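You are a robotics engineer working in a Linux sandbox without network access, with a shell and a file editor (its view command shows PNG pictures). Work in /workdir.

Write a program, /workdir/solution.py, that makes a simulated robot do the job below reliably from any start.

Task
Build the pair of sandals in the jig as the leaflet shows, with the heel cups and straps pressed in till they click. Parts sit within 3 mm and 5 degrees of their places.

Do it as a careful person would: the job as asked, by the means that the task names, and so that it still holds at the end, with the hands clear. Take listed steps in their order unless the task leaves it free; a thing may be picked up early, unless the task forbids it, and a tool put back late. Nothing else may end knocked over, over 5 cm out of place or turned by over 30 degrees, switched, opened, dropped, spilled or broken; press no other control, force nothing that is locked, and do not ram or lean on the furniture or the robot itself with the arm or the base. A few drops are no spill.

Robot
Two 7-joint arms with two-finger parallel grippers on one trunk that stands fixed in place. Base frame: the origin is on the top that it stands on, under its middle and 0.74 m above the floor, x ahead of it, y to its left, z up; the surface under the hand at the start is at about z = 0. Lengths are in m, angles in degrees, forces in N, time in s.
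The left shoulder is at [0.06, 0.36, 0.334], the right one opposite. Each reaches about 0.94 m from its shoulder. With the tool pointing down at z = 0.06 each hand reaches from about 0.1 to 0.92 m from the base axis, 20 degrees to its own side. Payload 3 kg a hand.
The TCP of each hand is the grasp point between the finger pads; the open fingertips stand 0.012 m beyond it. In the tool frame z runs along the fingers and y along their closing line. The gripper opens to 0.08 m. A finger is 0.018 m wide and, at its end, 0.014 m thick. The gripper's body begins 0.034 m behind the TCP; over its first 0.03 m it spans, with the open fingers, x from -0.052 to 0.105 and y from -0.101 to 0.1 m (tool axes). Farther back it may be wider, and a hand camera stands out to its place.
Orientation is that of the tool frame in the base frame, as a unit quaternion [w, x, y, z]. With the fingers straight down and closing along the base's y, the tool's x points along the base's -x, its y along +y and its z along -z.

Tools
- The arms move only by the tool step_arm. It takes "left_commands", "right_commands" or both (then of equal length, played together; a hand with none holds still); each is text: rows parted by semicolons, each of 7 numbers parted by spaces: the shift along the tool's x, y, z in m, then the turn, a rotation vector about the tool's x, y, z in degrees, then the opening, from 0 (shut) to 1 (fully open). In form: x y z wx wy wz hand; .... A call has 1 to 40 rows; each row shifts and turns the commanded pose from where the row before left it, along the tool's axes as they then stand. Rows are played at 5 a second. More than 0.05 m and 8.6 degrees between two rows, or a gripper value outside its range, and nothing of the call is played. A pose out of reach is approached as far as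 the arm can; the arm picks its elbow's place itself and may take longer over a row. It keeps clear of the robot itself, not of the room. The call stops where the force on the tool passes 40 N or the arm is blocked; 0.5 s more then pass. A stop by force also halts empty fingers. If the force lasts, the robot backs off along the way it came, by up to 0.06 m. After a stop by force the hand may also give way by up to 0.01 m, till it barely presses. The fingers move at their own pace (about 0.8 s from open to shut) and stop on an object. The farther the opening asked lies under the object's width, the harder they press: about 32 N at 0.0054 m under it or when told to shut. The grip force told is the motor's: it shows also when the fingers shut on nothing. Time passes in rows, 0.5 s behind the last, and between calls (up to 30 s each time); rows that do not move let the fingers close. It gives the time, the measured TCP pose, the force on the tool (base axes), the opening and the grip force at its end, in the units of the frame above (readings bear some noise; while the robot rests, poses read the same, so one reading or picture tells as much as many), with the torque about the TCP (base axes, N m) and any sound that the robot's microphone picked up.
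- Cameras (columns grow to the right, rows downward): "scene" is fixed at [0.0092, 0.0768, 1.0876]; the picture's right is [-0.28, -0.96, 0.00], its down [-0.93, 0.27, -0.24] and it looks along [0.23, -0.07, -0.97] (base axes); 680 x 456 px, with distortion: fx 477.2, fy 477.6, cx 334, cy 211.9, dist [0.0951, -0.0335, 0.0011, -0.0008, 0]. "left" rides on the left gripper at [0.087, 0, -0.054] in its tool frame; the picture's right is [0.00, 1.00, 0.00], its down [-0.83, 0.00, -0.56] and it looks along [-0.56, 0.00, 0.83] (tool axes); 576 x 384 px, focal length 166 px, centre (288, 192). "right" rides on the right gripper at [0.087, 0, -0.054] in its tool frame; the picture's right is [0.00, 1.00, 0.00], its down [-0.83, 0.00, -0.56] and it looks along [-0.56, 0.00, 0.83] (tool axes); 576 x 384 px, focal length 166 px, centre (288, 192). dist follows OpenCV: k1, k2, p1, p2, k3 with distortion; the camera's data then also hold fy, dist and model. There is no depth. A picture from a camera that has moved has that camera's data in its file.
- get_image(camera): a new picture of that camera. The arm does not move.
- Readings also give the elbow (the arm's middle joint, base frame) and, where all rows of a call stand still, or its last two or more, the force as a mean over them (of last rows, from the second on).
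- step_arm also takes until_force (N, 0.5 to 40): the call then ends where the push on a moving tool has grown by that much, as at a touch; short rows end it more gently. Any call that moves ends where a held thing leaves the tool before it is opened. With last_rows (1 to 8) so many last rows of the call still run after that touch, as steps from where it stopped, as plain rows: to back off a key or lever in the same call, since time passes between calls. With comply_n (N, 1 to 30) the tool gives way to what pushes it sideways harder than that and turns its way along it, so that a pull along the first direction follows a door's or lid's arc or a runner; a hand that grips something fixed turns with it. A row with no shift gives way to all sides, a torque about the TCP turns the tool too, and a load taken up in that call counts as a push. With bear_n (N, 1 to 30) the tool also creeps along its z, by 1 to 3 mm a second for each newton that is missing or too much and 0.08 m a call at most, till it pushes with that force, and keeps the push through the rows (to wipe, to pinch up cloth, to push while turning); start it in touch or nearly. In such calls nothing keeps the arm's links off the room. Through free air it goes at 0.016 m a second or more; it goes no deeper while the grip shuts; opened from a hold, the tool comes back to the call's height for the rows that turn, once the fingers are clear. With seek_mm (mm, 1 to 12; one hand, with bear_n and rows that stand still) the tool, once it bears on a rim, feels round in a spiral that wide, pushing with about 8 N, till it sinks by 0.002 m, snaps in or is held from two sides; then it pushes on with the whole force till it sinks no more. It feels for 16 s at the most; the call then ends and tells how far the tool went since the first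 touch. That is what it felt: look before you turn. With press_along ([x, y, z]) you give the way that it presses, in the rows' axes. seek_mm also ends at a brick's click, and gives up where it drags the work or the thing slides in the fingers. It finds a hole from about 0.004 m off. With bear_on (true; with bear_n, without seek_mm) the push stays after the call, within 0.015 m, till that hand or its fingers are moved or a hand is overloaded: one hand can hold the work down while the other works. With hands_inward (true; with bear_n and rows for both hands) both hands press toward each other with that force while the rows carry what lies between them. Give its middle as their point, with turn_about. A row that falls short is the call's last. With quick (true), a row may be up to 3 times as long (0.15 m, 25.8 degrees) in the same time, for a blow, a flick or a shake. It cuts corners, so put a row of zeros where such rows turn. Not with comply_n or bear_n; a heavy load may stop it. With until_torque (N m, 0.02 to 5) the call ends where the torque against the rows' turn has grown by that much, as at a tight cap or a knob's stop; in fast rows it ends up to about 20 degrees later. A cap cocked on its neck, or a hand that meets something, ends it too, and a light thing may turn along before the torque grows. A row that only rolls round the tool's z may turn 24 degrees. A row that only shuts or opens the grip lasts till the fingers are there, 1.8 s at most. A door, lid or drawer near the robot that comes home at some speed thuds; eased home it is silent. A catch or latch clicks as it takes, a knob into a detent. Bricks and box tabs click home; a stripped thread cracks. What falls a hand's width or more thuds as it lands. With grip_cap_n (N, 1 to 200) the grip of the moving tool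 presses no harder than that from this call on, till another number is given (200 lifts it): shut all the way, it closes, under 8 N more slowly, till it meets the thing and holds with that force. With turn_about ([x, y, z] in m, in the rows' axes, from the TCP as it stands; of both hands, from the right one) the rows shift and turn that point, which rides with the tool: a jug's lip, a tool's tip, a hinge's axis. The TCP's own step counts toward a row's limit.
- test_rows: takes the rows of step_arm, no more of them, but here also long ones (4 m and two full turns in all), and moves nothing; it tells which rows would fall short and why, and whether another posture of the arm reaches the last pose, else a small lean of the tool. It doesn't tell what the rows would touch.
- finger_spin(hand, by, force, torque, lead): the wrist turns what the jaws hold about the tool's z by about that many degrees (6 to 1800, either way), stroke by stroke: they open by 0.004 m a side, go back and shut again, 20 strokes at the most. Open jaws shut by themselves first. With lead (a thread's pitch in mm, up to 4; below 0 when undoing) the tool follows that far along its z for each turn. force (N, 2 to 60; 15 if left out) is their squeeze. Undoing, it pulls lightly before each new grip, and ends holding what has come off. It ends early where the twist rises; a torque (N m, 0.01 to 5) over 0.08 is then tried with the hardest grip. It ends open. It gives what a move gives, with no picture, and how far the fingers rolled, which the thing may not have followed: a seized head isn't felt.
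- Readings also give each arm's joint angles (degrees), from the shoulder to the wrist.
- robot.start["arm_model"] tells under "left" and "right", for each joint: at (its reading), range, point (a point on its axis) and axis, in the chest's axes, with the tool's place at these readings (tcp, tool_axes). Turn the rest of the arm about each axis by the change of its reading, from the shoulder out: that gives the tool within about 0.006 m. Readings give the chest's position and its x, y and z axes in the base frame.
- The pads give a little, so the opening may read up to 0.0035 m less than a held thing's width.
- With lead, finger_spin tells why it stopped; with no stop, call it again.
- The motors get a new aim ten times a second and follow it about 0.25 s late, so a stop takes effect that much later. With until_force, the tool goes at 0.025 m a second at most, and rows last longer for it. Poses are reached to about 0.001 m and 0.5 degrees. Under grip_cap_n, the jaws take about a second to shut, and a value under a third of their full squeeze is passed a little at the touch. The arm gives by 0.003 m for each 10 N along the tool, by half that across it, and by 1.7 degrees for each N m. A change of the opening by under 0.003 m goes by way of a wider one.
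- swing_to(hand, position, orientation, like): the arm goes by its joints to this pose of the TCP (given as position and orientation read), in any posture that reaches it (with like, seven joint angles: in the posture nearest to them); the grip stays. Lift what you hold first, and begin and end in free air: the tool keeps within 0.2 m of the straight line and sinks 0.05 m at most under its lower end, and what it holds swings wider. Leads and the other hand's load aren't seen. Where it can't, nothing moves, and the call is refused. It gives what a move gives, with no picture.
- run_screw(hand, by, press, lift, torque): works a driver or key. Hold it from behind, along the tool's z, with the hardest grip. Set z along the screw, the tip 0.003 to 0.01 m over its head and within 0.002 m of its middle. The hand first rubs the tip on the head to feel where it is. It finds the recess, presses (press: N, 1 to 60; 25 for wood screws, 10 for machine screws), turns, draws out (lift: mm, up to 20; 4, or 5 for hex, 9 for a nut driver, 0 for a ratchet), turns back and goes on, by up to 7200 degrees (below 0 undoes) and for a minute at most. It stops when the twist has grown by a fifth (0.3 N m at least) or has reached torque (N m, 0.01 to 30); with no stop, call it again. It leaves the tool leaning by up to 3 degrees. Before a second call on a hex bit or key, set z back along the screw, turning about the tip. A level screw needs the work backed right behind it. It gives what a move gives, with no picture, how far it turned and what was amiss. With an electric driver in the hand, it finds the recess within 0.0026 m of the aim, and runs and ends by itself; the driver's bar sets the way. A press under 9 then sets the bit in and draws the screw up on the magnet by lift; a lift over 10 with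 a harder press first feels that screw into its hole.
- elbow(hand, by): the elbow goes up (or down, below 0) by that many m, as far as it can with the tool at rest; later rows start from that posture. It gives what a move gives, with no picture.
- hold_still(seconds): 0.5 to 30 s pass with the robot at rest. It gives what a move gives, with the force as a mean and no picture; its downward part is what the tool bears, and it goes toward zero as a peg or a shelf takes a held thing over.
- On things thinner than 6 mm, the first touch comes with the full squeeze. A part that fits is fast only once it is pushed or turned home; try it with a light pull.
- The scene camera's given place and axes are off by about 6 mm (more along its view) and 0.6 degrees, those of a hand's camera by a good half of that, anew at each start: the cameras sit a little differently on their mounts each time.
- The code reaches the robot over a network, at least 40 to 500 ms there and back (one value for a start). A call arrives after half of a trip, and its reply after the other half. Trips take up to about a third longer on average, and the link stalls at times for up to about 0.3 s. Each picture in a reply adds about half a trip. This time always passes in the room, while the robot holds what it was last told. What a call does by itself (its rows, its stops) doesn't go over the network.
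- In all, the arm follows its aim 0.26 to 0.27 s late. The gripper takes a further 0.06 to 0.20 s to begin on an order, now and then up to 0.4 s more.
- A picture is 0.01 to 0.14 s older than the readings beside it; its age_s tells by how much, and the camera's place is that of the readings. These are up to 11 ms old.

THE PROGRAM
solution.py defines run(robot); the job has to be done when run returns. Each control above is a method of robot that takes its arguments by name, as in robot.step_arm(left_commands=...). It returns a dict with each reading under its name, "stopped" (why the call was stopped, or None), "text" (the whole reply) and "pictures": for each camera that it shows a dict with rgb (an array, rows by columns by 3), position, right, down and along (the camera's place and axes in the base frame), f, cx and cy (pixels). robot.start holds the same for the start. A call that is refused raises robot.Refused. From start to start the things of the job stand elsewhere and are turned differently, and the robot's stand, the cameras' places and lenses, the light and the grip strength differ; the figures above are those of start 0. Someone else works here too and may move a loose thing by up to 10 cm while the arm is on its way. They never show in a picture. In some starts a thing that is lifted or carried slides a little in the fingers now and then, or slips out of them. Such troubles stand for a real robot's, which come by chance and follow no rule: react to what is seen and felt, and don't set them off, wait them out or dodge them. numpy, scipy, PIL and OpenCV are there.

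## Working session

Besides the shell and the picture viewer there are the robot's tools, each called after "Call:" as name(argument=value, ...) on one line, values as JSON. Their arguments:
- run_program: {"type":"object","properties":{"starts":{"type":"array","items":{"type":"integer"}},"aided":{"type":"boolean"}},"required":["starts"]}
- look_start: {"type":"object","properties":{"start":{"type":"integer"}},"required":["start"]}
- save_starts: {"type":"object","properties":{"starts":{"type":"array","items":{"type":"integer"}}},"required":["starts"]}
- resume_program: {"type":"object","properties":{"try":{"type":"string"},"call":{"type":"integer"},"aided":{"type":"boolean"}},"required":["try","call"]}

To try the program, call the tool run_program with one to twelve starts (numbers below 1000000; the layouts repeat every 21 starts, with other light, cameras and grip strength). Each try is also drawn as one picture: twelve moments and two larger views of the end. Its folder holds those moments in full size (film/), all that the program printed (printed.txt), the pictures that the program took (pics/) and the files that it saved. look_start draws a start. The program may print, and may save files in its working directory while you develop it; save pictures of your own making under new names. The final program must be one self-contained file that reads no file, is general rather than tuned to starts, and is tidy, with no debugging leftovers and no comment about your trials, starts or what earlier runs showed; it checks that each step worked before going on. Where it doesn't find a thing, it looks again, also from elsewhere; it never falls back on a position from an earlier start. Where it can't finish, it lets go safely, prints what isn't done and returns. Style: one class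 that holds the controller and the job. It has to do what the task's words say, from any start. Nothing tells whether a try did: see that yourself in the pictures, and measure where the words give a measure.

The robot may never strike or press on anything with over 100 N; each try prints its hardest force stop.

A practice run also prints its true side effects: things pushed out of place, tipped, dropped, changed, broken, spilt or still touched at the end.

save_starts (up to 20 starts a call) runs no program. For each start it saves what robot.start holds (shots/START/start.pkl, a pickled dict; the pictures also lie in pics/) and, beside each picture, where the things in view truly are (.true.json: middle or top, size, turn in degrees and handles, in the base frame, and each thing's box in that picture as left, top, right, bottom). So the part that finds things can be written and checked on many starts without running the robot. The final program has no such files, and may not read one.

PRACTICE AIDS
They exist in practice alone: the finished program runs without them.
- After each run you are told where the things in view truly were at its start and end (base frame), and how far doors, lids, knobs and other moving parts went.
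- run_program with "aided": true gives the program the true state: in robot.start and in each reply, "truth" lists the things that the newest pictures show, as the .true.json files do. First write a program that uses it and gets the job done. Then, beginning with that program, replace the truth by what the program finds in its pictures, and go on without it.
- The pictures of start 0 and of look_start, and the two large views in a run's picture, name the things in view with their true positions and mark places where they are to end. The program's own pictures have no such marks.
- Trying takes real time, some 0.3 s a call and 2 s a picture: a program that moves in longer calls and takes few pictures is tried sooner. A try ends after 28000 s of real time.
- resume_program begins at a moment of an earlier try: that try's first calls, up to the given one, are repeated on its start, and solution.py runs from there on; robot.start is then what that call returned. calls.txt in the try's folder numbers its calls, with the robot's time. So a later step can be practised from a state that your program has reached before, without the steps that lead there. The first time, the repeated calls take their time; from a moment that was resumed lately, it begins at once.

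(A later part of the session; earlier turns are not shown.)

```bash
cd /workdir; cat src/20_vision.py
```

```text
# ---------------------------------------------------------------- pictures

def make_view(picture, blockers=(), hand=None):
    """A picture with its camera's pose as given, and the boxes (pose, corners) that may hide things in it."""
    given = frames(np.array(picture['position']), np.array(picture['down']), np.array(picture['along']))
    given[:3, :3] = Rotation.from_matrix(given[:3, :3]).as_matrix()
    return SimpleNamespace(
        covers=np.full(picture['rgb'].shape[:2], np.inf, np.float32),
        rgb=cv2.GaussianBlur(picture['rgb'].astype(np.float32), (0, 0), .5), given=given, pose=given, hand=hand,
        focal=picture['f'], centre=np.array([picture['cx'], picture['cy']]) - .5, blockers=list(blockers),
        fixed=list(blockers),
        bend=np.array(picture.get('dist', (0, 0)))[:2], size=np.array(picture['rgb'].shape[1::-1]), masks={})


def in_camera(view, points):
    return (points - view.pose[:3, 3]) @ view.pose[:3, :3]


def project(view, points):
    local = in_camera(view, points)
    flat = local[..., :2] / np.maximum(local[..., 2:], 1e-3)
    if view.bend.any():
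        square = np.minimum((flat ** 2).sum(-1, keepdims=True), 1)
        flat = flat * (1 + view.bend[0] * square + view.bend[1] * square ** 2)
    return view.centre + view.focal * flat


def hidden(view, points, margin=2):
    """Which points lie outside the picture or behind something known."""
    pixels = project(view, points)
    unseen = ((pixels < margin) | (pixels > view.size - 1 - margin)).any(-1)
    for pose, boxes in view.blockers:
        back = inv(pose)
        eye = apply(back, view.pose[None, :3, 3])[0]
        slow = np.float32(1 / (apply(back, points) - eye + 1e-9))[..., None, :]
        low, high = np.float32(boxes[:, 0] - eye) * slow, np.float32(boxes[:, 1] - eye) * slow
        enter, leave = np.minimum(low, high).max(-1), np.maximum(low, high).min(-1)
        unseen |= ((enter < leave) & (enter < 1) & (enter > 0)).any(-1)
    return unseen


def sample(image, pixels, smooth=cv2.INTER_LINEAR):
    count = pixels.size // 2
    padded = np.zeros((count // 256 + 1, 256, 2), np.float32)
    padded.reshape(-1, 2)[:count] = pixels.reshape(-1, 2)
    values = cv2.remap(image, padded, None, smooth, borderMode=cv2.BORDER_REPLICATE)
    return values.reshape((-1,) + image.shape[2:])[:count].reshape(pixels.shape[:-1] + image.shape[2:])


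def silhouette(view, pose, solids, scale=1):
    """The pixels that swept solids cover."""
    mask = np.zeros(view.size[::-1] * scale, np.uint8)
    for solid in solids:
        points = apply(pose, solid)
        if in_camera(view, points)[..., 2].min() > .01:
            corners = np.round(((project(view, points) + .5) * scale - .5) * 8).astype(np.int32)
            for pair in np.concatenate([corners[:-1], corners[1:]], 1):
                cv2.fillConvexPoly(mask, cv2.convexHull(pair), 1, shift=3)
    return mask


def covers(view, parts):
    """For each pixel, the distance beyond which these parts hide what lies there."""
    depth = np.full(view.size[::-1], np.inf, np.float32)
    for part in parts:
        mask = cv2.dilate(silhouette(view, part.pose, part.model.solids + part.model.posts), np.ones((5, 5))) > 0
        depth[mask] = np.minimum(depth[mask], in_camera(view, apply(part.pose, part.model.middle[None]))[0, 2])
    return depth


def unseen(view, points):
    return hidden(view, points) | (in_camera(view, points)[..., 2]
                                   > sample(view.covers, project(view, points), cv2.INTER_NEAREST))


# ---------------------------------------------------------------- fitting outlines

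# How far a fit may be expected to shift and turn a pose.
FREE = np.diag([.01, .01, .01, .3, .3, .3])
FLAT = np.diag([.01, .01, .005, .02, .02, .3])
LEVEL = np.diag([.01, .01, .001, .001, .001, .1])
SLIDING = np.diag([.004, .004, .0003, .0005, .0005, .03])
STEADY = np.diag([.002, .002, .0007, .01, .01, .04])
SEATED = np.diag([.001, .001, .0005, .004, .004, .01])
HELD = np.diag([.003, .001, .003, .02, .1, .03])      # in the tool's axes


def outline(view, model, pose):
    """The model's points that show on its outline: their indices, places, pixels and outward normals."""
    facing = (model.faces * (apply(inv(pose), view.pose[None, :3, 3]) - model.points)[:, None]).sum(-1)
    index = np.flatnonzero(facing[:, 0] * facing[:, 1] < 0)
    points = apply(pose, model.points[index])
    pixels = project(view, points)
    way, outward = (project(view, points + 1e-4 * step @ pose[:3, :3].T) - pixels
                    for step in (model.tangents[index], model.faces[index].sum(1)))
    normals = unit(way)[:, ::-1] * (1, -1)
    normals *= np.sign((normals * outward).sum(1, keepdims=True))
    shown = ~unseen(view, points)
    if model.solids:
        beside = pixels[:, None] + normals[:, None] * np.array([[.6], [1.5], [2.5]])
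        mask = silhouette(view, pose, model.solids + model.posts, 3)
        shown &= ~sample(mask, beside * 3 + 1, cv2.INTER_NEAREST).any(1)
    lengths = np.minimum(norm(way, axis=1) * model.spacing / 1e-4, 2)
    return index[shown], points[shown], pixels[shown], normals[shown], lengths[shown]


def edge_terms(view, model, pose, reach):
    """How far (pixels) the picture's edges lie from a model's outline, looking so many metres to each side."""
    index, points, pixels, normals, lengths = outline(view, model, pose)
    local = in_camera(view, points)
    reaches = np.clip(reach * view.focal / local[:, 2], 1.5, 14)
    offsets = np.linspace(-1, 1, 29) * reaches[:, None]
    inner, outer = (sample(view.rgb, pixels[:, None] + (offsets + side)[..., None] * normals[:, None], cv2.INTER_CUBIC)
                    for side in (-.6, .6))
    fall = inner - outer
    tinted = np.maximum((fall * model.tints[index, None]).sum(-1), 0)
    strength = tinted if reach > .002 else np.sqrt(np.minimum(tinted * 4, norm(fall, axis=-1)) * norm(fall, axis=-1))
    rows = np.arange(len(index))
    peak = np.clip((strength * np.exp(-.5 * (offsets / reaches[:, None]) ** 2)).argmax(1), 1, 27)
    for _ in range(3):
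        peak = np.clip(peak + np.argmax([strength[rows, peak + i] for i in (-1, 0, 1)], 0) - 1, 1, 27)
    before, best, after = (strength[rows, peak + i] for i in (-1, 0, 1))
    between = np.clip(.5 * (before - after) / np.minimum(before - 2 * best + after, -1e-6), -1, 1)
    clarity = np.clip(best / (2 + .03 * inner[rows, peak].mean(1)) - .5, 0, 1) * (best >= np.maximum(before, after))
    slopes = np.c_[normals, -(normals * local[:, :2]).sum(1) / local[:, 2]] * view.focal / local[:, 2:]
    turned = slopes @ view.pose[:3, :3].T
    return SimpleNamespace(
        offsets=offsets[rows, peak] + between * reaches / 14, weights=clarity * lengths, lengths=lengths,
        scales=reaches / 4, on_peg=model.on_peg[index], by_camera=-np.c_[slopes, np.cross(local, slopes)],
        by_pose=np.c_[turned, np.cross(points - pose[:3, 3], turned)])


def gathered(terms):
    return SimpleNamespace(**{name: np.concatenate([vars(term)[name] for term in terms]) for name in vars(terms[0])})


def robust_step(slopes, terms, spread, strayed):
    """The step that best explains the offsets, and its covariance; the unknowns are expected within a spread."""
    step, prior = np.zeros(len(spread)), inv(spread @ spread.T)
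    for loosened in (2, 1.4, 1, 1):
        weights = terms.weights / (1 + ((terms.offsets - slopes @ step) / terms.scales / loosened) ** 2) ** 2
        weighted = slopes.T * weights / terms.scales ** 2 / 8
        covariance = inv(weighted @ slopes + prior)
        step = covariance @ (weighted @ terms.offsets - prior @ strayed)
    return step, covariance


def spread_about(frame, spread, pose):
    """A spread that is given along and about a frame's axes, as shifts and turns of a pose."""
    axes = frame[:3, :3]
    return np.block([[axes, np.cross(axes.T, pose[:3, 3] - frame[:3, 3]).T], [0 * axes, axes]]) @ spread


def moved(poses, steps):
    """Poses shifted, and turned about their own origins, in the room's axes."""
    poses = poses.copy()
    poses[..., :3, :3] = Rotation.from_rotvec(steps[..., 3:6]).as_matrix() @ poses[..., :3, :3]
    poses[..., :3, 3] += steps[..., :3]
    return poses


def agreement(terms):
    """The share of an outline that lies on clear edges."""
    return (terms.weights * np.exp(-(terms.offsets / terms.scales / 2.2) ** 2)).sum() / (terms.lengths.sum() + 5)


def refine(views, model, pose, reach, spread):
    """Fits a thing's outline to the edges in some views, from coarse to fine."""
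    strayed = np.zeros(6)
    for near in np.repeat(np.geomspace(reach, .001, 2 + int(reach / .002)), 2):
        terms = gathered([edge_terms(view, model, pose, near) for view in views])
        step, covariance = robust_step(terms.by_pose, terms, spread, strayed)
        pose, strayed = moved(pose, step), strayed + step
    levers = apply(pose, model.cloud) - pose[:3, 3]
    carry = np.concatenate([np.broadcast_to(np.eye(3), (len(levers), 3, 3)), np.cross(levers[:, None], np.eye(3))], 2)
    doubt = math.sqrt(np.einsum('nij,jk,nik->n', carry, covariance, carry).max())
    return SimpleNamespace(pose=pose, score=agreement(terms), doubt=doubt, terms=terms)


def calibrate(views, model, jig, mounts):
    """Fits the jig's pose and the way the cameras sit on the hands to views of the jig."""
    spread = np.diag([.02, .02, .002, .001, .001, .1] + 2 * [.003, .003, .005, .006, .006, .006])
    strayed = np.r_[0, 0, vector_of(jig)[2:5], 0, np.concatenate([vector_of(mounts[hand]) for hand in HANDS])]
    for reach in np.repeat(np.geomspace(.009, .001, 6), 2):
        terms = [edge_terms(view, model, jig, reach) for view in views]
        slopes = np.vstack([np.hstack([term.by_pose] + [term.by_camera * (view.hand == hand) for hand in HANDS])
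                            for view, term in zip(views, terms)])
        step, _ = robust_step(slopes, gathered(terms), spread, strayed)
        jig, strayed = moved(jig, step), strayed + step
        mounts = {hand: mounts[hand] @ nudge(part) for hand, part in zip(HANDS, step[6:].reshape(2, 6))}
        for view in views:
            view.pose = view.given @ mounts[view.hand]
    return jig, mounts, [agreement(term) for term in terms]


# ---------------------------------------------------------------- searching

def colour_mask(view, kind):
    """The pixels that have a kind's colour, as against the wood in the same picture."""
    if not view.masks:
        red, green, blue = np.moveaxis(np.log(cv2.GaussianBlur(view.rgb, (0, 0), .6) + 6), -1, 0)
        wooden = red - blue >= min(.2, np.percentile(red - blue, 90))
        redness, yellowness, light = (shade - np.median(shade[wooden])
                                      for shade in (red + .55 * blue - 1.55 * green, green - blue, green))
        scarlet = cv2.morphologyEx(np.uint8(redness > .58), cv2.MORPH_OPEN, np.ones((2, 2)))
        scarlet = cv2.dilate(scarlet, np.ones((7, 7))) > 0
        found = {'outsole': (light < -.7) & (red - blue < .25),
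                 'midsole': (light > -.2) & (red - blue < .25) & (red - green > -.07),
                 'footbed': (light > -.7) & (red - blue > .4) & (yellowness < .6),
                 'cushion': (yellowness > .6) & (light > -1.2) & (redness < 0),
                 'heel cup': (redness > .16) & ~scarlet & (red - blue > .25),
                 'instep strap': (redness > .38) & scarlet,
                 'toe strap': (blue - red > .17) & (blue - green > .09) & (green - red > .03)
                 & (np.exp(blue) - np.exp(red) > 12)}
        for name, mask in found.items():
            view.masks[name] = cv2.medianBlur(cv2.morphologyEx(np.uint8(mask), cv2.MORPH_CLOSE, np.ones((3, 3))), 3) > 0
    return view.masks[kind]


def at_depth(view, pixels, depth):
    """The points behind pixels of a hand's camera."""
    rays = np.concatenate([(pixels - view.centre) / view.focal, np.ones(pixels.shape[:-1] + (1,))], -1)
    return rays * np.asarray(depth)[..., None] @ view.pose[:3, :3].T + view.pose[:3, 3]


def patch(view, kind, middle, radius):
    """What a view shows of a kind's colour round a point, and where it can't tell."""
    grid = np.stack(np.meshgrid(*map(np.arange, view.size)), -1)
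    depth, sight = in_camera(view, middle)[2], middle - view.pose[:3, 3]
    points = at_depth(view, grid[::2, ::2] + .5, depth - .004)
    inside = unit(points - view.pose[:3, 3]) @ unit(sight) > math.cos(math.atan2(radius, norm(sight)))
    blind = hidden(SimpleNamespace(**vars(view) | {'blockers': []}), points)
    blind[inside] = unseen(view, points[inside])
    inside, blind = (np.repeat(np.repeat(coarse, 2, 0), 2, 1) for coarse in (inside, blind))
    mask = colour_mask(view, kind) & inside & ~np.isfinite(view.covers)
    nearest = ndimage.distance_transform_edt(~(mask | blind), return_distances=False, return_indices=True)
    spots = grid[mask]
    return SimpleNamespace(view=view, mask=mask, blind=blind & ~mask, scale=depth / view.focal,
                           spots=np.float32(spots[np.random.default_rng(0).permutation(len(spots))[:48]]),
                           pull=np.float32(np.stack(nearest[::-1], -1) - grid))


def pulled(patches, model, poses, scale):
    """Moves many guessed poses a step nearer to the coloured pixels. Returns them, and how badly each fitted."""
    middles = poses @ shift(*model.middle)
    points = np.float32(apply(poses, model.body))
    levers = points - np.float32(middles[:, None, :3, 3])
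    matrix, vector, misfit = np.diag([.03] * 3 + [2e-5] * 3), 0, 0
    for area in patches:
        pixels = np.float32(project(area.view, points))
        misses = sample(area.pull, pixels, cv2.INTER_NEAREST) * area.scale
        pairs = [(levers, misses, 1 / points.shape[1])]
        if len(area.spots):
            nearest = ((pixels ** 2).sum(-1)[..., None] - 2 * pixels @ area.spots.T).argmin(1)[..., None]
            misses = (area.spots - np.take_along_axis(pixels, nearest, 1)) * area.scale
            misses *= np.maximum(1 - .002 / (norm(misses, axis=-1, keepdims=True) + 1e-9), 0)
            pairs.append((np.take_along_axis(levers, nearest, 1), misses, .6 / len(area.spots)))
        sight = unit(in_camera(area.view, middles[:, :3, 3].mean(0)))
        axes = (np.eye(3)[:2] - np.outer(sight[:2] / sight[2], (0, 0, 1))) @ area.view.pose[:3, :3].T
        for lever, miss, share in pairs:
            square = (miss ** 2).sum(-1) / scale ** 2
            misfit += share * (square / (1 + square)).sum(1)
            weights = share * np.where(square > 1e-3, 1 / (1 + square) ** 1.5, .1)
            for axis, part in zip(np.float32(axes), np.moveaxis(miss, -1, 0)):
                slopes = np.concatenate([np.broadcast_to(axis, lever.shape), np.cross(lever, axis)], -1)
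                weighted = np.swapaxes(slopes * weights[..., None], 1, 2)
                matrix, vector = matrix + weighted @ slopes, vector + weighted @ part[..., None]
    return moved(middles, np.linalg.solve(matrix, vector)[..., 0]) @ shift(*-model.middle), misfit


def overlap(patches, model, pose):
    """How well a pose's silhouettes match the coloured pixels in and next to them."""
    both = either = 0
    for area in patches:
        shape = silhouette(area.view, pose, model.solids)
        near = cv2.dilate(shape, np.ones((1 + 2 * round(.008 / area.scale),) * 2)) > 0
        shape = (shape > 0) & ~area.blind
        both += (shape & area.mask).sum() * area.scale ** 2
        either += (shape | area.mask & near).sum() * area.scale ** 2
    return both / (either + 5e-5)


def twins(model, pose):
    """The poses in which a part looks the same."""
    return np.array([pose @ turn('z', yaw) for yaw in range(0, 360, SYMMETRY.get(model.kind, 360))])


def apart(model, a, b):
    """How far a part's points lie apart between two poses."""
    points = np.array([(0, 0, -.008), (0, 0, .016)]) if model.kind == 'cushion' else model.cloud
    return norm(apply(twins(model, b), points) - apply(a, points), axis=-1).max(1).min()


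def nearest(views, point):
    """The views that show a point best: from near by and from above."""
    sharpness = [(view.pose[2, 3] - point[2]) / norm(view.pose[:3, 3] - point) ** 3 * ~hidden(view, point[None], 12)[0]
                 for view in views]
    return [views[i] for i in np.argsort(sharpness)[:-4:-1] if sharpness[i] > max(2, .15 * max(sharpness))]


def unrest(model, poses, bench):
    """How far, from 0 to 1, poses are from lying on the bench: sunk into it or floating over it."""
    if bench is None:
        return 0
    gaps = room_distance(apply(inv(bench) @ poses, np.vstack([model.body, model.tips])))
    sunk = np.maximum(-gaps[..., :len(model.body)].min(-1), -apply(inv(bench) @ poses, model.cloud)[..., 2].min(-1))
    return np.clip((np.maximum(sunk, gaps.min(-1)) - .002) / .008, 0, 1)


def fit_sole(views, model, pose, spread, reaches=(.007, .003)):
    """The pose of a sole that best fits its edges and its colour."""
    fits = [refine(views, model, pose, reach, spread) for reach in reaches]
    for fit in fits:
        points = apply(fit.pose, model.inside)
        coloured = np.concatenate([sample(np.uint8(colour_mask(view, model.kind)), project(view, points),
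                                          cv2.INTER_NEAREST)[~unseen(view, points)] for view in views])
        fit.score *= min(1, .3 + coloured.sum() / (len(coloured) + 1))
    return max(fits, key=lambda fit: fit.score)


def fit_leaning_sole(views, model, pose, about):
    """The same for a sole that may lean any way about a point."""
    for lean in (14, 7):
        leans = [turn('x', lean * a) @ turn('y', lean * b) for a, b in ((0, 0), (1, 0), (-1, 0), (0, 1), (0, -1))]
        fit = max((fit_sole(views, model, pose @ shift(*about) @ leaning @ shift(*-about), FREE, [.001 * lean])
                   for leaning in leans), key=lambda fit: fit.score)
        pose = fit.pose
    return fit


def fit_shaped(views, model, guesses, spread, bench=None):
    """The pose of a small part that best fits its colour and its edges, starting from one guess or from many."""
    patches = [patch(view, model.kind, apply(guesses, model.middle[None]).mean((0, 1)), .07) for view in views]
    over = shift(*model.middle) @ turn('x', 180) @ shift(*-model.middle)
    if len(guesses) > 1:
        for scale, rounds, keep in ((.012, 3, 130), (.007, 5, 30), (.004, 9, 60)):
            guesses = np.concatenate([guesses, guesses @ over]) if len(guesses) <= 30 else guesses
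            for _ in range(rounds):
                guesses, misfit = pulled(patches, model, guesses, scale)
            guesses = guesses[np.argsort(misfit + .08 * unrest(model, guesses, bench))[:keep]]
    distinct = []
    for pose in guesses:
        pose = pose @ over if model.kind == 'cushion' and pose[2, 2] < 0 else pose
        if len(distinct) < 7 and all(apart(model, pose, other) > .018 for other in distinct):
            distinct.append(pose)
    fits = [refine(views, model, pose, .005, spread) for pose in distinct]
    if model.kind == 'cushion' and spread is FREE:
        level = shift(*(distinct[0] @ shift(*model.middle))[:3, 3] - model.middle)
        fits.append(refine(views, model, level, .005, FLAT))
    for fit in fits:
        fit.score = (fit.score + overlap(patches, model, fit.pose)) / 2
    best = max(fits, key=lambda fit: fit.score - .1 * unrest(model, fit.pose, bench) + .04 * (fit.pose[2, 2] > .999))
    return fit_shaped(views, model, best.pose[None], spread) if len(guesses) > 1 else best


def any_way_up(model, middle):
    """Poses of a part turned every way about a point."""
    poses = np.tile(shift(*middle), (60 if model.kind == 'cushion' else 600, 1, 1))
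    poses[:, :3, :3] = Rotation.random(len(poses), random_state=1).as_matrix()
    return poses @ shift(*-model.middle)


def coloured_spots(views, kind, bench):
    """Places on the bench where the views show a patch of a kind's colour, the surest first."""
    spots = []
    for view in views:
        mask = colour_mask(view, kind) & np.isinf(view.covers)
        _, _, stats, middles = cv2.connectedComponentsWithStats(np.uint8(mask))
        rays = at_depth(view, middles[1:], 1) - view.pose[:3, 3]
        depths = (view.pose[2, 3] - .033) / np.maximum(-rays[:, 2], 1e-3)
        areas = stats[1:, cv2.CC_STAT_AREA] * (depths / view.focal) ** 2
        points = view.pose[:3, 3] + rays * depths[:, None]
        spots += list(points[(areas > 1e-4) & (areas < 6e-3) & (stats[1:, cv2.CC_STAT_AREA] > 15) & (points[:, 0] > 0)
                             & (room_distance(apply(inv(bench), points)) > -.01)])
    spots = np.reshape(spots, (-1, 3))
    alike = norm(spots[:, None] - spots, axis=-1) < .03
    looks = sum(~unseen(view, spots) for view in views)
    order = np.argsort(-np.minimum(alike.sum(1), looks + 1) / (looks + 1.5))
    return thinned((alike @ spots / alike.sum(1, keepdims=True))[order], .025)


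def search_flat(views, model, frame, extent, yaws):
    """Likely poses of a flat thing that lies level round a frame: where its outline meets the most edges."""
    cell, height = .003, model.outline[0, 2]
    rim = int(norm(model.outline[:, :2], axis=1).max() / cell) + 2
    plane = np.stack(np.meshgrid(*(np.arange(-n - rim * cell, n + rim * cell, cell) for n in extent), height), -1)[:, :, 0]
    points, scores = apply(frame, plane), 0
    on_top = model.points[:, 2] > height - 1e-4
    shades = [cv2.GaussianBlur(np.log(sample(view.rgb, project(view, points)) + 10), (0, 0), .8) for view in views]
    shown = np.array([cv2.erode(cv2.resize(np.uint8(~unseen(view, points[1::3, 1::3])), plane.shape[1::-1]),
                                np.ones((3, 3))) for view in views])
    shown = shown * np.array([norm(points - view.pose[:3, 3], axis=-1) ** -4 for view in views])
    for tint in np.unique(model.tints, axis=0):
        down, right = np.gradient(np.array(shades) @ tint, axis=(1, 2))
        slopes = shown * (right + 1j * down) / (np.hypot(right, down) + .025)
        edges = np.complex64(slopes.sum(0) / (shown.sum(0) + 1e-3))
        chosen = on_top & (model.tints == tint).all(1)
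        stencils = np.zeros((len(yaws), 2 * rim + 1, 2 * rim + 1), np.complex64)
        for stencil, spin in zip(stencils, np.exp(1j * np.radians(yaws))):
            places = np.round(spin * (model.points[chosen] @ (1, 1j, 0)) / cell) + rim * (1 + 1j)
            inward = -spin * (unit(model.faces[chosen].sum(1)[:, :2]) @ (1, 1j))
            np.add.at(stencil, (places.imag.astype(int), places.real.astype(int)), inward)
        scores = scores + np.array([signal.correlate(edges, stencil, 'valid', 'fft').real for stencil in stencils])
    best, guesses = scores.max(0), []
    for _ in range(4):
        row, column = np.unravel_index(best.argmax(), best.shape)
        guesses.append(frame @ shift(*plane[row + rim, column + rim, :2]) @ turn('z', yaws[scores[:, row, column].argmax()]))
        best[max(row - 8, 0):row + 9, max(column - 8, 0):column + 9] = -np.inf
    return np.array(guesses)
```

```bash
cd /workdir; cat src/30_motion.py
```

```text
# ---------------------------------------------------------------- the robot and the job

BACK = .035          # how far behind a grasp the open hand starts and ends
LOOSE = .008         # how much wider than a part the fingers must be able to open
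HOVER = .018         # how far over its holes or the jig's pins a part is first held
CRUISE = .075        # the height that a hand keeps where it has nothing to do lower down
SHY = .024           # how far the robot keeps its links from one another
HANDOVER = 160       # what passing a part between the hands costs, against an awkward grip or posture


class SandalMaker:
    """The controller of the two arms and their cameras, and the job."""

    def __init__(self, robot):
        self.robot = robot
        self.state = dict(robot.start)
        self.rng = np.random.default_rng(1)
        models = make_models()
        self.aim = {hand: self.tool(hand) for hand in HANDS}
        self.opening = {hand: WIDEST for hand in HANDS}
        self.mount = {hand: np.eye(4) for hand in HANDS}     # how each camera really sits on its hand
        self.held = {hand: None for hand in HANDS}
        self.rests = {hand: READY for hand in HANDS}
        self.refused = {hand: np.full((1, 7), np.inf) for hand in HANDS}
        self.bench, self.jig, self.jig_model = None, None, jig_model()
        self.parts = [SimpleNamespace(kind=kind, side=side, model=models[kind, side], pose=np.eye(4), known=False,
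                                      sure=False, pressed=False, rest=None,
                                      failures=np.zeros(len(models[kind, side].grasps.costs)))
                      for kind in STEPS for side in HANDS]
        self.heard = ''

    # ------------------------------------------------------------ readings

    def tool(self, hand):
        w, x, y, z = self.state[hand + '_orientation']
        pose = shift(*self.state[hand + '_position'])
        pose[:3, :3] = Rotation.from_quat([x, y, z, w]).as_matrix()
        return pose

    def joints(self, hand):
        return np.array(self.state[hand + '_joint angles'], float)

    def width(self, hand):
        return self.state[hand + '_grip_width']

    def take(self, reply):
        """Notes a reply's readings and sounds; what a hand holds moves with it. Returns why it was stopped."""
        self.state.update(reply)
        self.heard += ' %s' % reply.get('heard', '')
        for hand, part in self.held.items():
            if part:
                part.pose = self.tool(hand) @ part.in_hand
        return reply['stopped']

    # ------------------------------------------------------------ clearances

    def room_gap(self, points):
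        return room_distance(apply(inv(self.bench), points))

    def load(self, hand):
        """Points on what the hand holds, in the tool's frame."""
        part = self.held[hand]
        return apply(part.in_hand, part.model.cloud) if part else np.zeros((0, 3))

    def robot_balls(self, hand, alone):
        """The spheres of the robot's fixed parts and of the other arm, as it stands or at its rest."""
        other = self.rests[OTHER[hand]] if alone else self.joints(OTHER[hand])
        return np.vstack([FEET, MAST, np.c_[forward(OTHER[hand], other)[1], RADII + SHY]])

    def hand_gap(self, hand, tools, opening, skip=None, load=None, alone=False):
        """The hand's and its load's least distance from everything but its own arm, at each tool pose."""
        tools = np.reshape(tools, (-1, 4, 4))
        opening = np.broadcast_to(opening, len(tools))
        points = apply(tools, hand_points(opening))
        gaps = self.room_gap(points).min(1)
        clouds = [apply(self.jig, JIG_BALLS[:, :3]), apply(self.bench, RACK_POINTS)] + [
            apply(part.pose, part.model.cloud) for part in self.parts
            if part.known and part is not skip and part is not self.held[hand]]
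        if not alone:
            clouds.append(apply(self.tool(OTHER[hand]), hand_points(self.width(OTHER[hand]))))
        small = np.vstack(clouds)
        small = np.c_[small, np.r_[JIG_BALLS[:, 3], np.zeros(len(small) - len(JIG_BALLS))]]
        large = self.robot_balls(hand, alone)
        balls = np.vstack([small, large])
        for chunk in np.array_split(np.flatnonzero(gaps > -.002), len(tools) // 40 + 1):
            if len(chunk):
                span = points[chunk].reshape(-1, 3)
                near = balls[box_distance(balls[:, :3], [(span.min(0), span.max(0))]) - balls[:, 3] < .05]
                apart = hand_distance(apply(inv(tools[chunk]), near[:, :3]), opening[chunk]) - near[:, 3]
                gaps[chunk] = np.minimum(gaps[chunk], apart.min(1, initial=1))
        if load is not None and len(load):
            carried = apply(tools, load)
            apart = cKDTree(small[:, :3]).query(carried, distance_upper_bound=.04)[0] - .003
            gaps = np.minimum(gaps, np.minimum(apart, self.room_gap(carried)).min(1))
            gaps = np.minimum(gaps, ball_gaps(carried[:, ::4], np.zeros(len(load[::4])), large[:, :3], large[:, 3]))
        return gaps

    def arm_gap(self, hand, joints, alone=False):
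        """The links' least distance from the robot itself and from the room, in each posture."""
        tools, middles = forward(hand, joints)
        large = self.robot_balls(hand, alone)
        free, outer, inner, upper = LINK_OF >= 2, LINK_OF >= 4, LINK_OF <= 1, LINK_OF <= 3
        gaps = [ball_gaps(middles[:, free], RADII[free], large[:, :3], large[:, 3]),
                ball_gaps(middles[:, outer], RADII[outer], middles[:, inner], RADII[inner] + SHY),
                (box_distance(apply(inv(tools), middles[:, upper]), PALM) - RADII[upper] - SHY).min(1),
                (np.minimum(self.room_gap(middles[:, free]), middles[:, free, 2] - .055) - RADII[free]).min(1)]
        if not alone:
            local = apply(inv(self.tool(OTHER[hand])), middles[:, free])
            gaps.append((hand_distance(local, self.width(OTHER[hand])) - RADII[free] - SHY).min(1))
        return np.min(gaps, 0)

    def lowest(self, hand, tools):
        return apply(tools, np.vstack([hand_points(self.width(hand)), self.load(hand)]))[..., 2].min(-1)

    def clearance(self, hand, joints):
        return np.minimum(self.arm_gap(hand, joints),
                          self.hand_gap(hand, forward(hand, joints)[0], self.width(hand), load=self.load(hand)))

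    def postures(self, hand, tools, start=None, alone=False):
        """The best posture for each tool pose, and its cost (infinite where there is none)."""
        tools = np.reshape(tools, (-1, 4, 4))
        start = self.joints(hand) if start is None else start
        index, joints = inverse(hand, tools)
        best, costs = np.zeros((len(tools), 7)), np.full(len(tools), np.inf)
        if len(index):
            apart = self.arm_gap(hand, joints, alone)
            spare = np.minimum(joints - LIMITS[:, 0], LIMITS[:, 1] - joints)
            cost = (.25 * np.abs(joints - start).max(1) + np.abs(joints - READY) @ [.06, .06, .12, 0, .12, .04, .03]
                    + 2000 * np.maximum(.03 - apart, 0) + np.maximum(10 - spare, 0).sum(1) * 2
                    + .5 * np.maximum(np.abs(joints[:, 4]) - 90, 0))
            cost[(apart < .006) | (np.abs(joints[:, None] - self.refused[hand]).max(2).min(1) < 8)] = np.inf
            order = np.argsort(-cost)
            best[index[order]], costs[index[order]] = joints[order], cost[order]
        return best, costs

    def nearby(self, hand, tool, joints, alone=False):
        """The clear posture for a tool pose that lies next to a given posture, or None."""
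        _, found = inverse(hand, tool, joints[6] + np.arange(-30, 30.1, 1.5))
        found = found[np.abs(found - joints).max(1) < 45]
        if not len(found):
            return None
        apart = self.arm_gap(hand, found, alone)
        cost = norm(found - joints, axis=1) + 2000 * np.maximum(.012 - apart, 0)
        return found[cost.argmin()] if apart[cost.argmin()] > .003 else None

    # ------------------------------------------------------------ motion

    def swing(self, hand, tool, like=None):
        """One move by the joints, which ends more exactly than rows do."""
        x, y, z, w = Rotation.from_matrix(tool[:3, :3]).as_quat().tolist()
        like = self.joints(hand) if like is None else like
        try:
            reply = self.robot.swing_to(hand=hand, position=tool[:3, 3].tolist(), orientation=[w, x, y, z],
                                        like=like.tolist())
        except self.robot.Refused:
            return False
        stopped = self.take(reply)
        self.aim[hand] = self.tool(hand) if stopped else tool
        self.check_hold(hand)
        if stopped or gap(self.tool(hand), tool)[0] > .006:
            raise RuntimeError('the %s arm did not get where it was sent (%s)' % (hand, stopped))
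        return True

    def route(self, hand, goal):
        """Postures that lead clear of everything to a goal: straight, over the top, or by two growing trees."""
        start = self.joints(hand)
        ends = np.array([start, goal])
        allowed = np.minimum(self.clearance(hand, ends) - .002, .018)
        floor = np.minimum(self.lowest(hand, forward(hand, ends)[0]) - .004, CRUISE)

        def free(a, b):
            way = np.linspace(a, b, int(np.abs(b - a).max() / 2.5) + 2)
            away = np.maximum(np.abs(way[:, None] - ends).max(2) - 4, 0)
            high = self.lowest(hand, forward(hand, way)[0]) >= np.minimum(floor + .002 * away, CRUISE).min(1)
            return high.all() and (self.clearance(hand, way) >= np.minimum(allowed + .0006 * away, .018).min(1)).all()

        def shortened(path):
            while len(path) > 1:
                step = next(i for i in range(len(path) - 1, 0, -1) if i == 1 or free(path[0], path[i]))
                path = path[step:]
                yield path[0]

        if free(start, goal):
            return [goal]
        trees = [[[start]], [[goal]]]
        raised = [self.nearby(hand, shift(z=rise) @ forward(hand, end)[0], end) for rise in (.05, .1) for end in ends]
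        for attempt in range(260):
            near, far = trees[attempt % 2], trees[1 - attempt % 2]
            if attempt < len(raised) and raised[attempt] is not None:
                wish = raised[attempt]
            else:
                between = start + (goal - start) * self.rng.uniform(-.1, 1.1)
                wish = between + (READY - between) * self.rng.uniform(0, .8) + self.rng.normal(0, 8 + attempt / 8, 7)
            path = min(near, key=lambda branch: norm(branch[-1] - wish))
            step = np.clip(wish, *LIMITS.T) - path[-1]
            new = path[-1] + step * min(1, (50 if attempt % 4 < 2 else 20) / np.abs(step).max(initial=1))
            if free(path[-1], new):
                near.append(path + [new])
                other = min(far, key=lambda branch: norm(branch[-1] - new))
                if free(new, other[-1]):
                    whole = path + [new] + other[::-1]
                    return list(shortened(whole[::-1] if attempt % 2 else whole))
        return None

    def travel(self, hand, goal, needed=True):
        """Takes the arm to a posture. Returns whether it got there."""
        for longest in np.outer((1, .5, .25), (75, 60, 75, 60, 90, 90, 130)):
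            if np.abs(goal - self.joints(hand)).max() < .3:
                return True
            path = self.route(hand, goal)
            if path is None:
                break
            for a, b in zip([self.joints(hand)] + path, path):
                way = np.linspace(a, b, int((np.abs(b - a) / longest).max()) + 2)[1:]
                if not all(self.swing(hand, forward(hand, joints)[0], joints) for joints in way):
                    break
            else:
                return True
        self.refused[hand] = np.vstack([self.refused[hand], goal])
        if needed:
            raise RuntimeError('the %s arm found no way to its goal' % hand)
        return False

    def rows(self, hand, steps, **options):
        """Plays steps (tool frame) with the fingers as they were last told. Returns why it was stopped."""
        text = ';'.join(' '.join('%.5f' % value for value in (*step[:3], *np.degrees(step[3:]),
                                                              self.opening[hand] / WIDEST)) for step in steps)
        return self.take(self.robot.step_arm(**{hand + '_commands': text}, **options))

    def glide(self, hand, tool, pace=.02, **options):
        """A straight move, at so many metres a row. Returns why it was stopped."""
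        start = self.aim[hand]
        whole, (length, angle) = vector_of(inv(start) @ tool), gap(start, tool)
        count = min(40, math.ceil(max(length / pace, angle / 6, 1)))
        way = [start @ nudge(whole * i / count) for i in range(count + 1)]
        stopped = self.rows(hand, [vector_of(inv(a) @ b) for a, b in zip(way, way[1:])], **options)
        self.aim[hand] = tool
        if stopped:
            gone = vector_of(inv(start) @ self.tool(hand))[:3] @ whole[:3] / max(length ** 2, 1e-9)
            self.aim[hand] = start @ nudge(whole * np.clip(gone, -1, 1))
        self.check_hold(hand)
        return stopped

    def set_fingers(self, hand, opening):
        """Opens the fingers so wide, or shuts them at 0. Returns how wide they then are."""
        self.opening[hand] = min(opening, WIDEST)
        if abs(self.width(hand) - opening) > .001 or not opening:
            self.rows(hand, [np.zeros(6)])
        return self.width(hand)

    def check_hold(self, hand):
        part = self.held[hand]
        if part and self.width(hand) < max(.4 * part.width, part.width - .008):
            self.held[hand], part.known = None, False
            raise RuntimeError('the %s slipped out of the %s hand' % (part.model.kind, hand))

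    def choose_rests(self):
        """Gives each arm a resting posture as far out as the room allows."""
        rests = READY + np.array([(out, lean, 0, bend, 0, 0, 0) for out in (-15, 0, 12)
                                  for lean, bend in ((0, 0), (-15, -5))])
        for hand in HANDS:
            gaps = np.minimum(self.arm_gap(hand, rests, True),
                              self.hand_gap(hand, forward(hand, rests)[0], WIDEST, alone=True))
            self.rests[hand] = rests[np.argmax(np.minimum(gaps, .04))]

    def rest(self, hand):
        return np.abs(self.rests[hand] - self.joints(hand)).max() < 3 or self.travel(hand, self.rests[hand], False)

    def park(self, hand):
        """Takes an arm out of the other's way, and the other first where that one bars the way."""
        if not (self.rest(hand) or self.rest(OTHER[hand]) and self.rest(hand)):
            raise RuntimeError('the %s arm finds no way back' % hand)

    # ------------------------------------------------------------ looking

    def robot_boxes(self):
        """The arms' feet and the hands as boxes that hide what is behind them."""
        return [(np.eye(4), both_sides([((-.09, .29, 0), (.125, .43, .3))]))] + [
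            (self.tool(hand), np.delete(hand_boxes(self.width(hand)), (2, 3), 0) + [[-.0007], [.0007]])
            for hand in HANDS]

    def bench_boxes(self, skip=None):
        """The same for the bench, the jig's pins and the soles that are held or lie in the jig."""
        return [(self.bench, BENCH[1:] + [[.0015], [-.0015]]), (self.jig, PINS)] + [
            (part.pose, part.model.boxes) for part in self.in_jig() + list(self.held.values())
            if part and part.kind in SOLES and part is not skip]

    def picture(self, camera):
        view = make_view(self.robot.get_image(camera=camera)['pictures'][camera], self.robot_boxes(), camera)
        view.pose = view.given @ self.mount.get(camera, np.eye(4))
        return view

    def look(self, hand, points, distance, others=(), steepest=90, flattest=35, margin=.022):
        """Takes a hand's camera to a clear view of some points, unlike the other views, and takes a picture."""
        target, count, draw = points.mean(0), 1200, self.rng.uniform
        still = [boxes for boxes in self.robot_boxes() if gap(boxes[0], self.tool(hand))[0] > 0]
        still += self.bench_boxes()[:2]
        for farthest in (1.4, 1.8, 2.4):
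            around, up = draw(0, 2 * np.pi, count), np.radians(draw(flattest, steepest, count))
            toward = -np.c_[np.cos(around) * np.cos(up), np.sin(around) * np.cos(up), np.sin(up)]
            ranges = distance * draw(.9, farthest, count)
            tools = frames(target - toward * ranges[:, None], unit(np.cross(toward, draw(-1, 1, (count, 3)))), toward)
            tools[:, :3, :3] = tools[:, :3, :3] @ Rotation.from_euler('yx', draw((-.25, -.35), (.25, -.1), (count, 2))).as_matrix()
            tools = tools @ inv(LENS)
            costs = 100 * ranges / distance
            for view in others:
                between = np.degrees(np.arccos(np.clip(toward @ unit(target - view.pose[:3, 3]), -1, 1)))
                costs += 2.5 * np.maximum(np.maximum(55 - between, between - 125), 0)
            keep = np.flatnonzero(self.lowest(hand, tools) > CRUISE)
            keep = keep[np.argsort(costs[keep])[:500]]
            keep = keep[self.hand_gap(hand, tools[keep], self.width(hand), load=self.load(hand)) > margin][:200]
            joints, posture_costs = self.postures(hand, tools[keep])
            costs = costs[keep] + posture_costs + np.where(self.arm_gap(hand, joints) < margin - .015, np.inf, 0)
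            best = np.argsort(costs)[:40]
            for i in best:
                trial = SimpleNamespace(pose=tools[keep[i]] @ LENS, focal=166, centre=np.array([288, 192]),
                                        size=np.array([576, 330]), bend=np.zeros(2), blockers=still)
                costs[i] += 250 * hidden(trial, points).mean()
            for i in best[np.argsort(costs[best])[:3]]:
                if np.isfinite(costs[i]) and self.travel(hand, joints[i], needed=False):
                    return self.picture(hand)
        raise RuntimeError('the %s hand finds no place to look from' % hand)
```

```bash
cd /workdir; sed -n 1,290p src/40_job.py
```

```text
    # ------------------------------------------------------------ finding things

    def find_jig(self):
        """Finds the jig roughly from above, drawing the hands up and aside where they hide it."""
        for _ in range(3):
            for hand in HANDS:
                self.glide(hand, shift(-.05, .03 * SIDE[hand], .05) @ self.aim[hand], .04, until_force=15)
            if self.spot_jig([self.picture('scene')], shift(.4), (.3, .4)):
                self.bench = self.jig
                return
        raise RuntimeError('the jig is not to be seen')

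    def spot_jig(self, views, around, extent):
        guesses = search_flat(views, self.jig_model, around, extent, np.arange(-30, 31, 3))
        fit = max((refine(views, self.jig_model, pose, .007, LEVEL) for pose in guesses), key=lambda fit: fit.score)
        self.note('jig', fit.score, vector_of(fit.pose))
        if fit.score > .5:
            self.move_jig(fit.pose)
        return fit.score > .5

    def move_jig(self, pose):
        """Notes where the jig, which stands loose, now is, and with it what lies in it."""
        for part in self.in_jig():
            part.pose = pose @ inv(self.jig) @ part.pose
        self.jig = pose

    def in_jig(self):
        return [part for part in self.parts if part.known and not self.holder(part)
                and (np.abs((inv(self.jig) @ part.pose)[:2, 3]) < .1).all()]

    def check_jig(self, views):
        """Measures the jig anew in some views. Returns whether it is there."""
        self.uncover(None, views)
        x, y, _, _, _, yaw = vector_of(inv(self.bench) @ self.jig)
        fit = refine(views, self.jig_model, self.bench @ nudge([x, y, 0, 0, 0, yaw]), .005, SLIDING)
        self.note('jig check', fit.score, 'doubt', fit.doubt * 1e3, vector_of(inv(self.jig) @ fit.pose) * 1e3)
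        if fit.score > .4:
            self.move_jig(fit.pose)
        return fit.score > .4

    def locate_jig(self, hand):
        """Looks for the jig from above with one hand."""
        self.park(OTHER[hand])
        views = []
        for _ in range(4):
            views = views[-1:] + [self.look(hand, apply(self.jig, self.jig_model.cloud[::8]), .22, views, flattest=60)]
            if len(views) > 1 and (self.check_jig(views) or self.spot_jig(views, self.jig, (.12, .12))):
                return
        raise RuntimeError('the jig is not to be found')

    def calibrate(self):
        """Looks at the jig from all round with each hand, to learn its place and how the cameras sit."""
        for _ in range(3):
            near, far = [], []
            for hand in HANDS:
                self.park(OTHER[hand])
                for taken in range(5):
                    near.append(self.look(hand, apply(self.jig, self.jig_model.cloud[::8] * (.8, .8, 1)), .2,
                                          near[len(near) - taken:][-3:], flattest=50 if taken else 70))
                    if len(near) == 1 and self.spot_jig(near, self.jig, (.12, .12)):
                        self.bench = self.jig
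                far += self.scan(hand)
            jig, mounts, scores = calibrate(near + far, self.jig_model, self.jig, self.mount)
            self.note('calibrated', np.array(scores), vector_of(jig), *(vector_of(mounts[hand]) for hand in HANDS))
            if min(np.median(np.reshape(scores[:len(near)], (2, -1)), 1)) > .6:
                self.bench, self.jig, self.mount = jig, jig, mounts
                return far
        raise RuntimeError('the jig could not be measured')

    def scan(self, hand):
        """Pictures of a hand's half of the bench."""
        area = np.array([(a, b, .03) for a in (-.05, .05) for b in (-.07, .07)])
        return [self.look(hand, apply(self.bench @ shift(x, y * SIDE[hand]), area), .24, flattest=62)
                for x, y in ((-.19, .08), (-.16, .33), (-.12, .5), (.05, .45), (.04, .22))]

    def survey(self, part):
        """Looks over the whole bench for a part."""
        views = []
        for hand in HANDS if part.pose[1, 3] > 0 else HANDS[::-1]:
            self.park(OTHER[hand])
            views += self.scan(hand)
            if self.search(part, views):
                return

    def uncover(self, part, views):
        """Notes in the views where other things hide a part."""
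        for view in views:
            view.covers = covers(view, [other for other in self.parts if other.known and other is not part])
            view.blockers = view.fixed + self.bench_boxes(part)

    def is_taken(self, part, pose):
        """Whether the other part of the same kind is known to be at this place."""
        other, middle = self.part(part.kind, OTHER[part.side]), shift(*part.model.middle)
        return other.known and gap(other.pose @ middle, pose @ middle)[0] < (.04 if part.kind in SOLES else .016)

    def accept(self, part, fit, least):
        """Takes a fit for a part's pose, if it is good enough."""
        self.note('fit', part.side, part.kind, fit.score, 'doubt', fit.doubt * 1e3, 'moved',
                  apart(part.model, fit.pose, part.pose) * 1e3, part=part, fit=fit)
        if fit.score < least or self.is_taken(part, fit.pose):
            return False
        part.pose = min(twins(part.model, fit.pose), key=lambda pose: gap(pose, part.pose)[1])
        part.known = True
        if self.holder(part):
            part.in_hand = inv(self.tool(self.holder(part))) @ part.pose
        return True

    def follow(self, part, views, spread=None, least=.52):
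        """Fits a part to views, starting where it is thought to be. Returns whether it is there."""
        self.uncover(part, views)
        self.views = views
        if spread is None and self.holder(part):
            spread = spread_about(self.tool(self.holder(part)), HELD, part.pose)
        elif spread is None:
            spread = FLAT if part.kind in SOLES else FREE
        if part.kind in SOLES:
            return self.accept(part, fit_sole(views, part.model, part.pose, spread), least)
        return self.accept(part, fit_shaped(views, part.model, part.pose[None], spread), least)

    def search(self, part, views):
        """Searches views for a part, wherever it lies on the bench. Returns whether it was found."""
        self.uncover(part, views)
        self.views = views
        if part.kind not in SOLES:
            return any(self.accept(part, fit_shaped(nearest(views, spot), part.model, any_way_up(part.model, spot),
                                                    FREE, self.bench), .48)
                       for spot in coloured_spots(views, part.kind, self.bench)[:4] if nearest(views, spot))
        fits, all_round = [], np.arange(0, 360, 6)
        for height, yaws in ((.017, np.arange(-12, 13, 4)), (.02, all_round), (.003, all_round), (.037, all_round)):
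            fits += [fit_sole(nearest(views, pose[:3, 3]), part.model, pose, FLAT)
                     for pose in search_flat(views, part.model, self.bench @ shift(z=height), (.25, .56), yaws)
                     if nearest(views, pose[:3, 3]) and not self.is_taken(part, pose)]
            fits.sort(key=lambda fit: -fit.score)
            if fits and self.accept(part, fits[0], .6):
                return True
        return any(self.accept(part, fit_leaning_sole(nearest(views, fit.pose[:3, 3]), part.model, fit.pose, np.zeros(3)), .55)
                   for fit in fits[:3] if nearest(views, fit.pose[:3, 3]))

    def locate(self, part):
        """Measures a part from near by, and looks for it farther off where it has gone."""
        holder = self.holder(part)
        for _ in range(2):
            if not part.known:
                self.survey(part)
            if not part.known:
                break
            hand = OTHER[holder] if holder else HANDS[int(part.pose[1, 3] < 0)]
            views = [self.picture(holder)] if holder else []
            if not holder:
                self.park(OTHER[hand])
            for _ in range(4):
                views = views[-2:] + [self.look(hand, apply(part.pose, part.model.cloud[::6]), .155, views, flattest=20 if holder else 40)]
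                if len(views) > 1:
                    if self.follow(part, views) or self.refit(part, views):
                        return
                    if not holder and self.search(part, views[-2:]):
                        views = views[-1:]
            part.known, holder = False, self.lose(part)
        raise RuntimeError('a %s is not to be found' % part.kind)

    def refit(self, part, views):
        """Fits a part that may have turned far where it is."""
        holder = self.holder(part)
        if part.kind in SOLES:
            about = inv(part.in_hand)[:3, 3] * (1, 1, 0) if holder else np.zeros(3)
            return self.accept(part, fit_leaning_sole(views, part.model, part.pose, about), .6)
        guesses = any_way_up(part.model, apply(part.pose, part.model.middle[None])[0])
        return self.accept(part, fit_shaped(views, part.model, guesses, FREE, None if holder else self.bench), .6)

    def holder(self, part):
        return next((hand for hand in HANDS if self.held[hand] is part), None)

    def lose(self, part):
        if self.holder(part):
            self.held[self.holder(part)] = None

    # ------------------------------------------------------------ choosing grips

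    def seat(self, part):
        """Where a part belongs: soles between the jig's pins, the rest on their footbed."""
        x, y, z = SEATS[part.kind]
        base = self.jig if part.kind in SOLES else self.part('footbed', part.side).pose
        return base @ shift(x, y * SIDE[part.side], z)

    def part(self, kind, side):
        return next(part for part in self.parts if (part.kind, part.side) == (kind, side))

    def way_gap(self, hand, tools, openings, part, alone):
        """The open hand's least clearance on its way in to each tool pose, or out of it."""
        gaps = np.where(tools[:, 2, 2] < .5, np.inf, -1)
        for back in (0, .012, BACK):
            left = gaps > 0
            if left.any():
                gaps[left] = np.minimum(gaps[left], self.hand_gap(
                    hand, tools[left] @ shift(z=-back), openings[left], part, alone=alone))
        return gaps

    def placings(self, hand, part, grips, widths):
        """For each grip (tool pose in the part's frame), the best way to bring the part home with it."""
        best = SimpleNamespace(costs=np.full(len(grips), np.inf), twins=np.zeros((len(grips), 4, 4)),
                               early=np.zeros(len(grips)), joints=np.zeros((len(grips), 7)))
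        for twin in twins(part.model, np.eye(4)):
            tools, untried = self.seat(part) @ twin @ grips, np.arange(len(grips))
            for early in (0, .003, .006, .011) if part.kind in PEGGED else (0, .003, .006):
                gaps = self.way_gap(hand, shift(z=early) @ tools[untried], widths[untried] + LOOSE, part, True)
                clear, gaps, untried = untried[gaps > .001], gaps[gaps > .001], untried[gaps <= .001]
                joints, costs = self.postures(hand, shift(z=ENTRY[part.kind] + HOVER) @ tools[clear], READY, True)
                costs += 4000 * early + 6000 * np.maximum(.004 - gaps, 0) + 40 * (1 + tools[clear, 2, 2])
                better = costs < best.costs[clear]
                for values, new in zip(vars(best).values(), (costs[better], twin, early, joints[better])):
                    values[clear[better]] = new
        return best

    def next_grips(self, part, grip, opening, costs):
        """The other hand's grips that keep clear of a grip and its way out, the cheapest first."""
        grasps, order = part.model.grasps, np.argsort(costs)[:30]
        order = order[np.isfinite(costs[order])]
        between, gaps = inv(grip) @ grasps.tools[order], np.inf
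        for first, second in ((0, 0), (0, .015), (0, BACK), (.015, 0), (BACK, 0)):
            poses = shift(z=first) @ between @ shift(z=-second)
            gaps = np.minimum(gaps, np.minimum(
                hand_distance(apply(poses, hand_points(grasps.openings[order])), opening).min(1),
                hand_distance(apply(inv(poses), hand_points(opening)), grasps.openings[order]).min(1)))
        return order[gaps > .003]

    def plan_pick(self, part):
        """The hand, grasp and posture from which a part best gets home, by way of the other hand if need be."""
        grasps, giver = part.model.grasps, self.holder(part)
        tools = part.pose @ grasps.tools
        onward = {hand: self.placings(hand, part, grasps.tools, grasps.widths).costs for hand in HANDS}
        plans = []
        for hand in [OTHER[giver]] if giver else HANDS:
            gaps = self.way_gap(hand, tools, grasps.openings, part, not giver)
            clear = np.flatnonzero(gaps > .001)
            joints, costs = self.postures(hand, tools[clear], self.joints(hand), not giver)
            costs += grasps.costs[clear] + 8000 * np.maximum(.005 - gaps[clear], 0) + part.failures[clear]
            plans += [(cost + min(onward[hand][i], 900), hand, i, posture) for cost, i, posture in zip(costs, clear, joints)]
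            passed = onward[OTHER[hand]] + grasps.costs
            for k in np.argsort(costs)[:25]:
                if costs[k] + HANDOVER + passed.min() < min(plan[0] for plan in plans):
                    following = self.next_grips(part, grasps.tools[clear[k]], grasps.openings[clear[k]], passed)
                    plans += [(costs[k] + HANDOVER + passed[j], hand, clear[k], joints[k]) for j in following[:1]]
        for cost, hand, index, posture in sorted(plans, key=lambda plan: plan[0])[:12]:
            before = self.nearby(hand, tools[index] @ shift(z=-BACK), posture, not giver) if cost < np.inf else None
            if before is not None:
                self.note('pick plan', hand, index, cost, 'onward', onward[hand][index], 'width', grasps.widths[index], 'tool z', tools[index, :3, 2])
                return hand, index, before
        raise RuntimeError('there is no room to grip a %s' % part.kind)

    # ------------------------------------------------------------ handling

    def pick(self, part):
        """Takes a part from the bench or from the other hand."""
        giver, grasps = self.holder(part), part.model.grasps
        hand, index, before = self.plan_pick(part)
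        part.failures[index] += 30
        if not giver:
            self.park(OTHER[hand])
        self.travel(hand, before)
        self.set_fingers(hand, grasps.openings[index])
        if not self.follow(part, [self.picture(camera) for camera in (hand, giver) if camera], STEADY, .5):
            part.sure = False
            raise RuntimeError('the %s is not where it was' % part.kind)
        part.sure, tool = False, part.pose @ grasps.tools[index]
        self.align(hand, tool @ shift(z=-.022))
        self.glide(hand, tool, .003, until_force=4)
        if gap(self.tool(hand), tool)[0] > .004:
            raise RuntimeError('the fingers met something on their way to the %s' % part.kind)
        width = self.set_fingers(hand, 0)
        self.note('gripped', hand, width, grasps.widths[index], vector_of(inv(tool) @ self.tool(hand)), self.state[hand + '_force'])
        if not -.006 < width - grasps.widths[index] < .004:
            raise RuntimeError('the fingers did not shut on the %s as they should' % part.kind)
        part.width, part.in_hand = width, shift(*(inv(self.tool(hand)) @ tool)[:3, 3] * (1, 0, 1)) @ inv(grasps.tools[index])
        if giver:
            self.release(giver)
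        self.held[hand] = part
        if not giver:
            part.rest = part.pose
            in_rack = (self.room_gap(apply(part.pose, part.model.tips)) < -.004).any()
            way = part.pose[:3, 2] if in_rack else np.array([0, 0, 1])
            if self.glide(hand, shift(*way * .024) @ self.aim[hand], .004, until_force=15):
                self.release(hand)
                raise RuntimeError('the %s is caught on something' % part.kind)
            self.glide(hand, shift(z=.04) @ self.aim[hand], .01, until_force=15)
        if not self.follow(part, [self.picture(hand)], least=.5):
            self.locate(part)

    def release(self, hand):
        """Opens the fingers a little and draws them back."""
```

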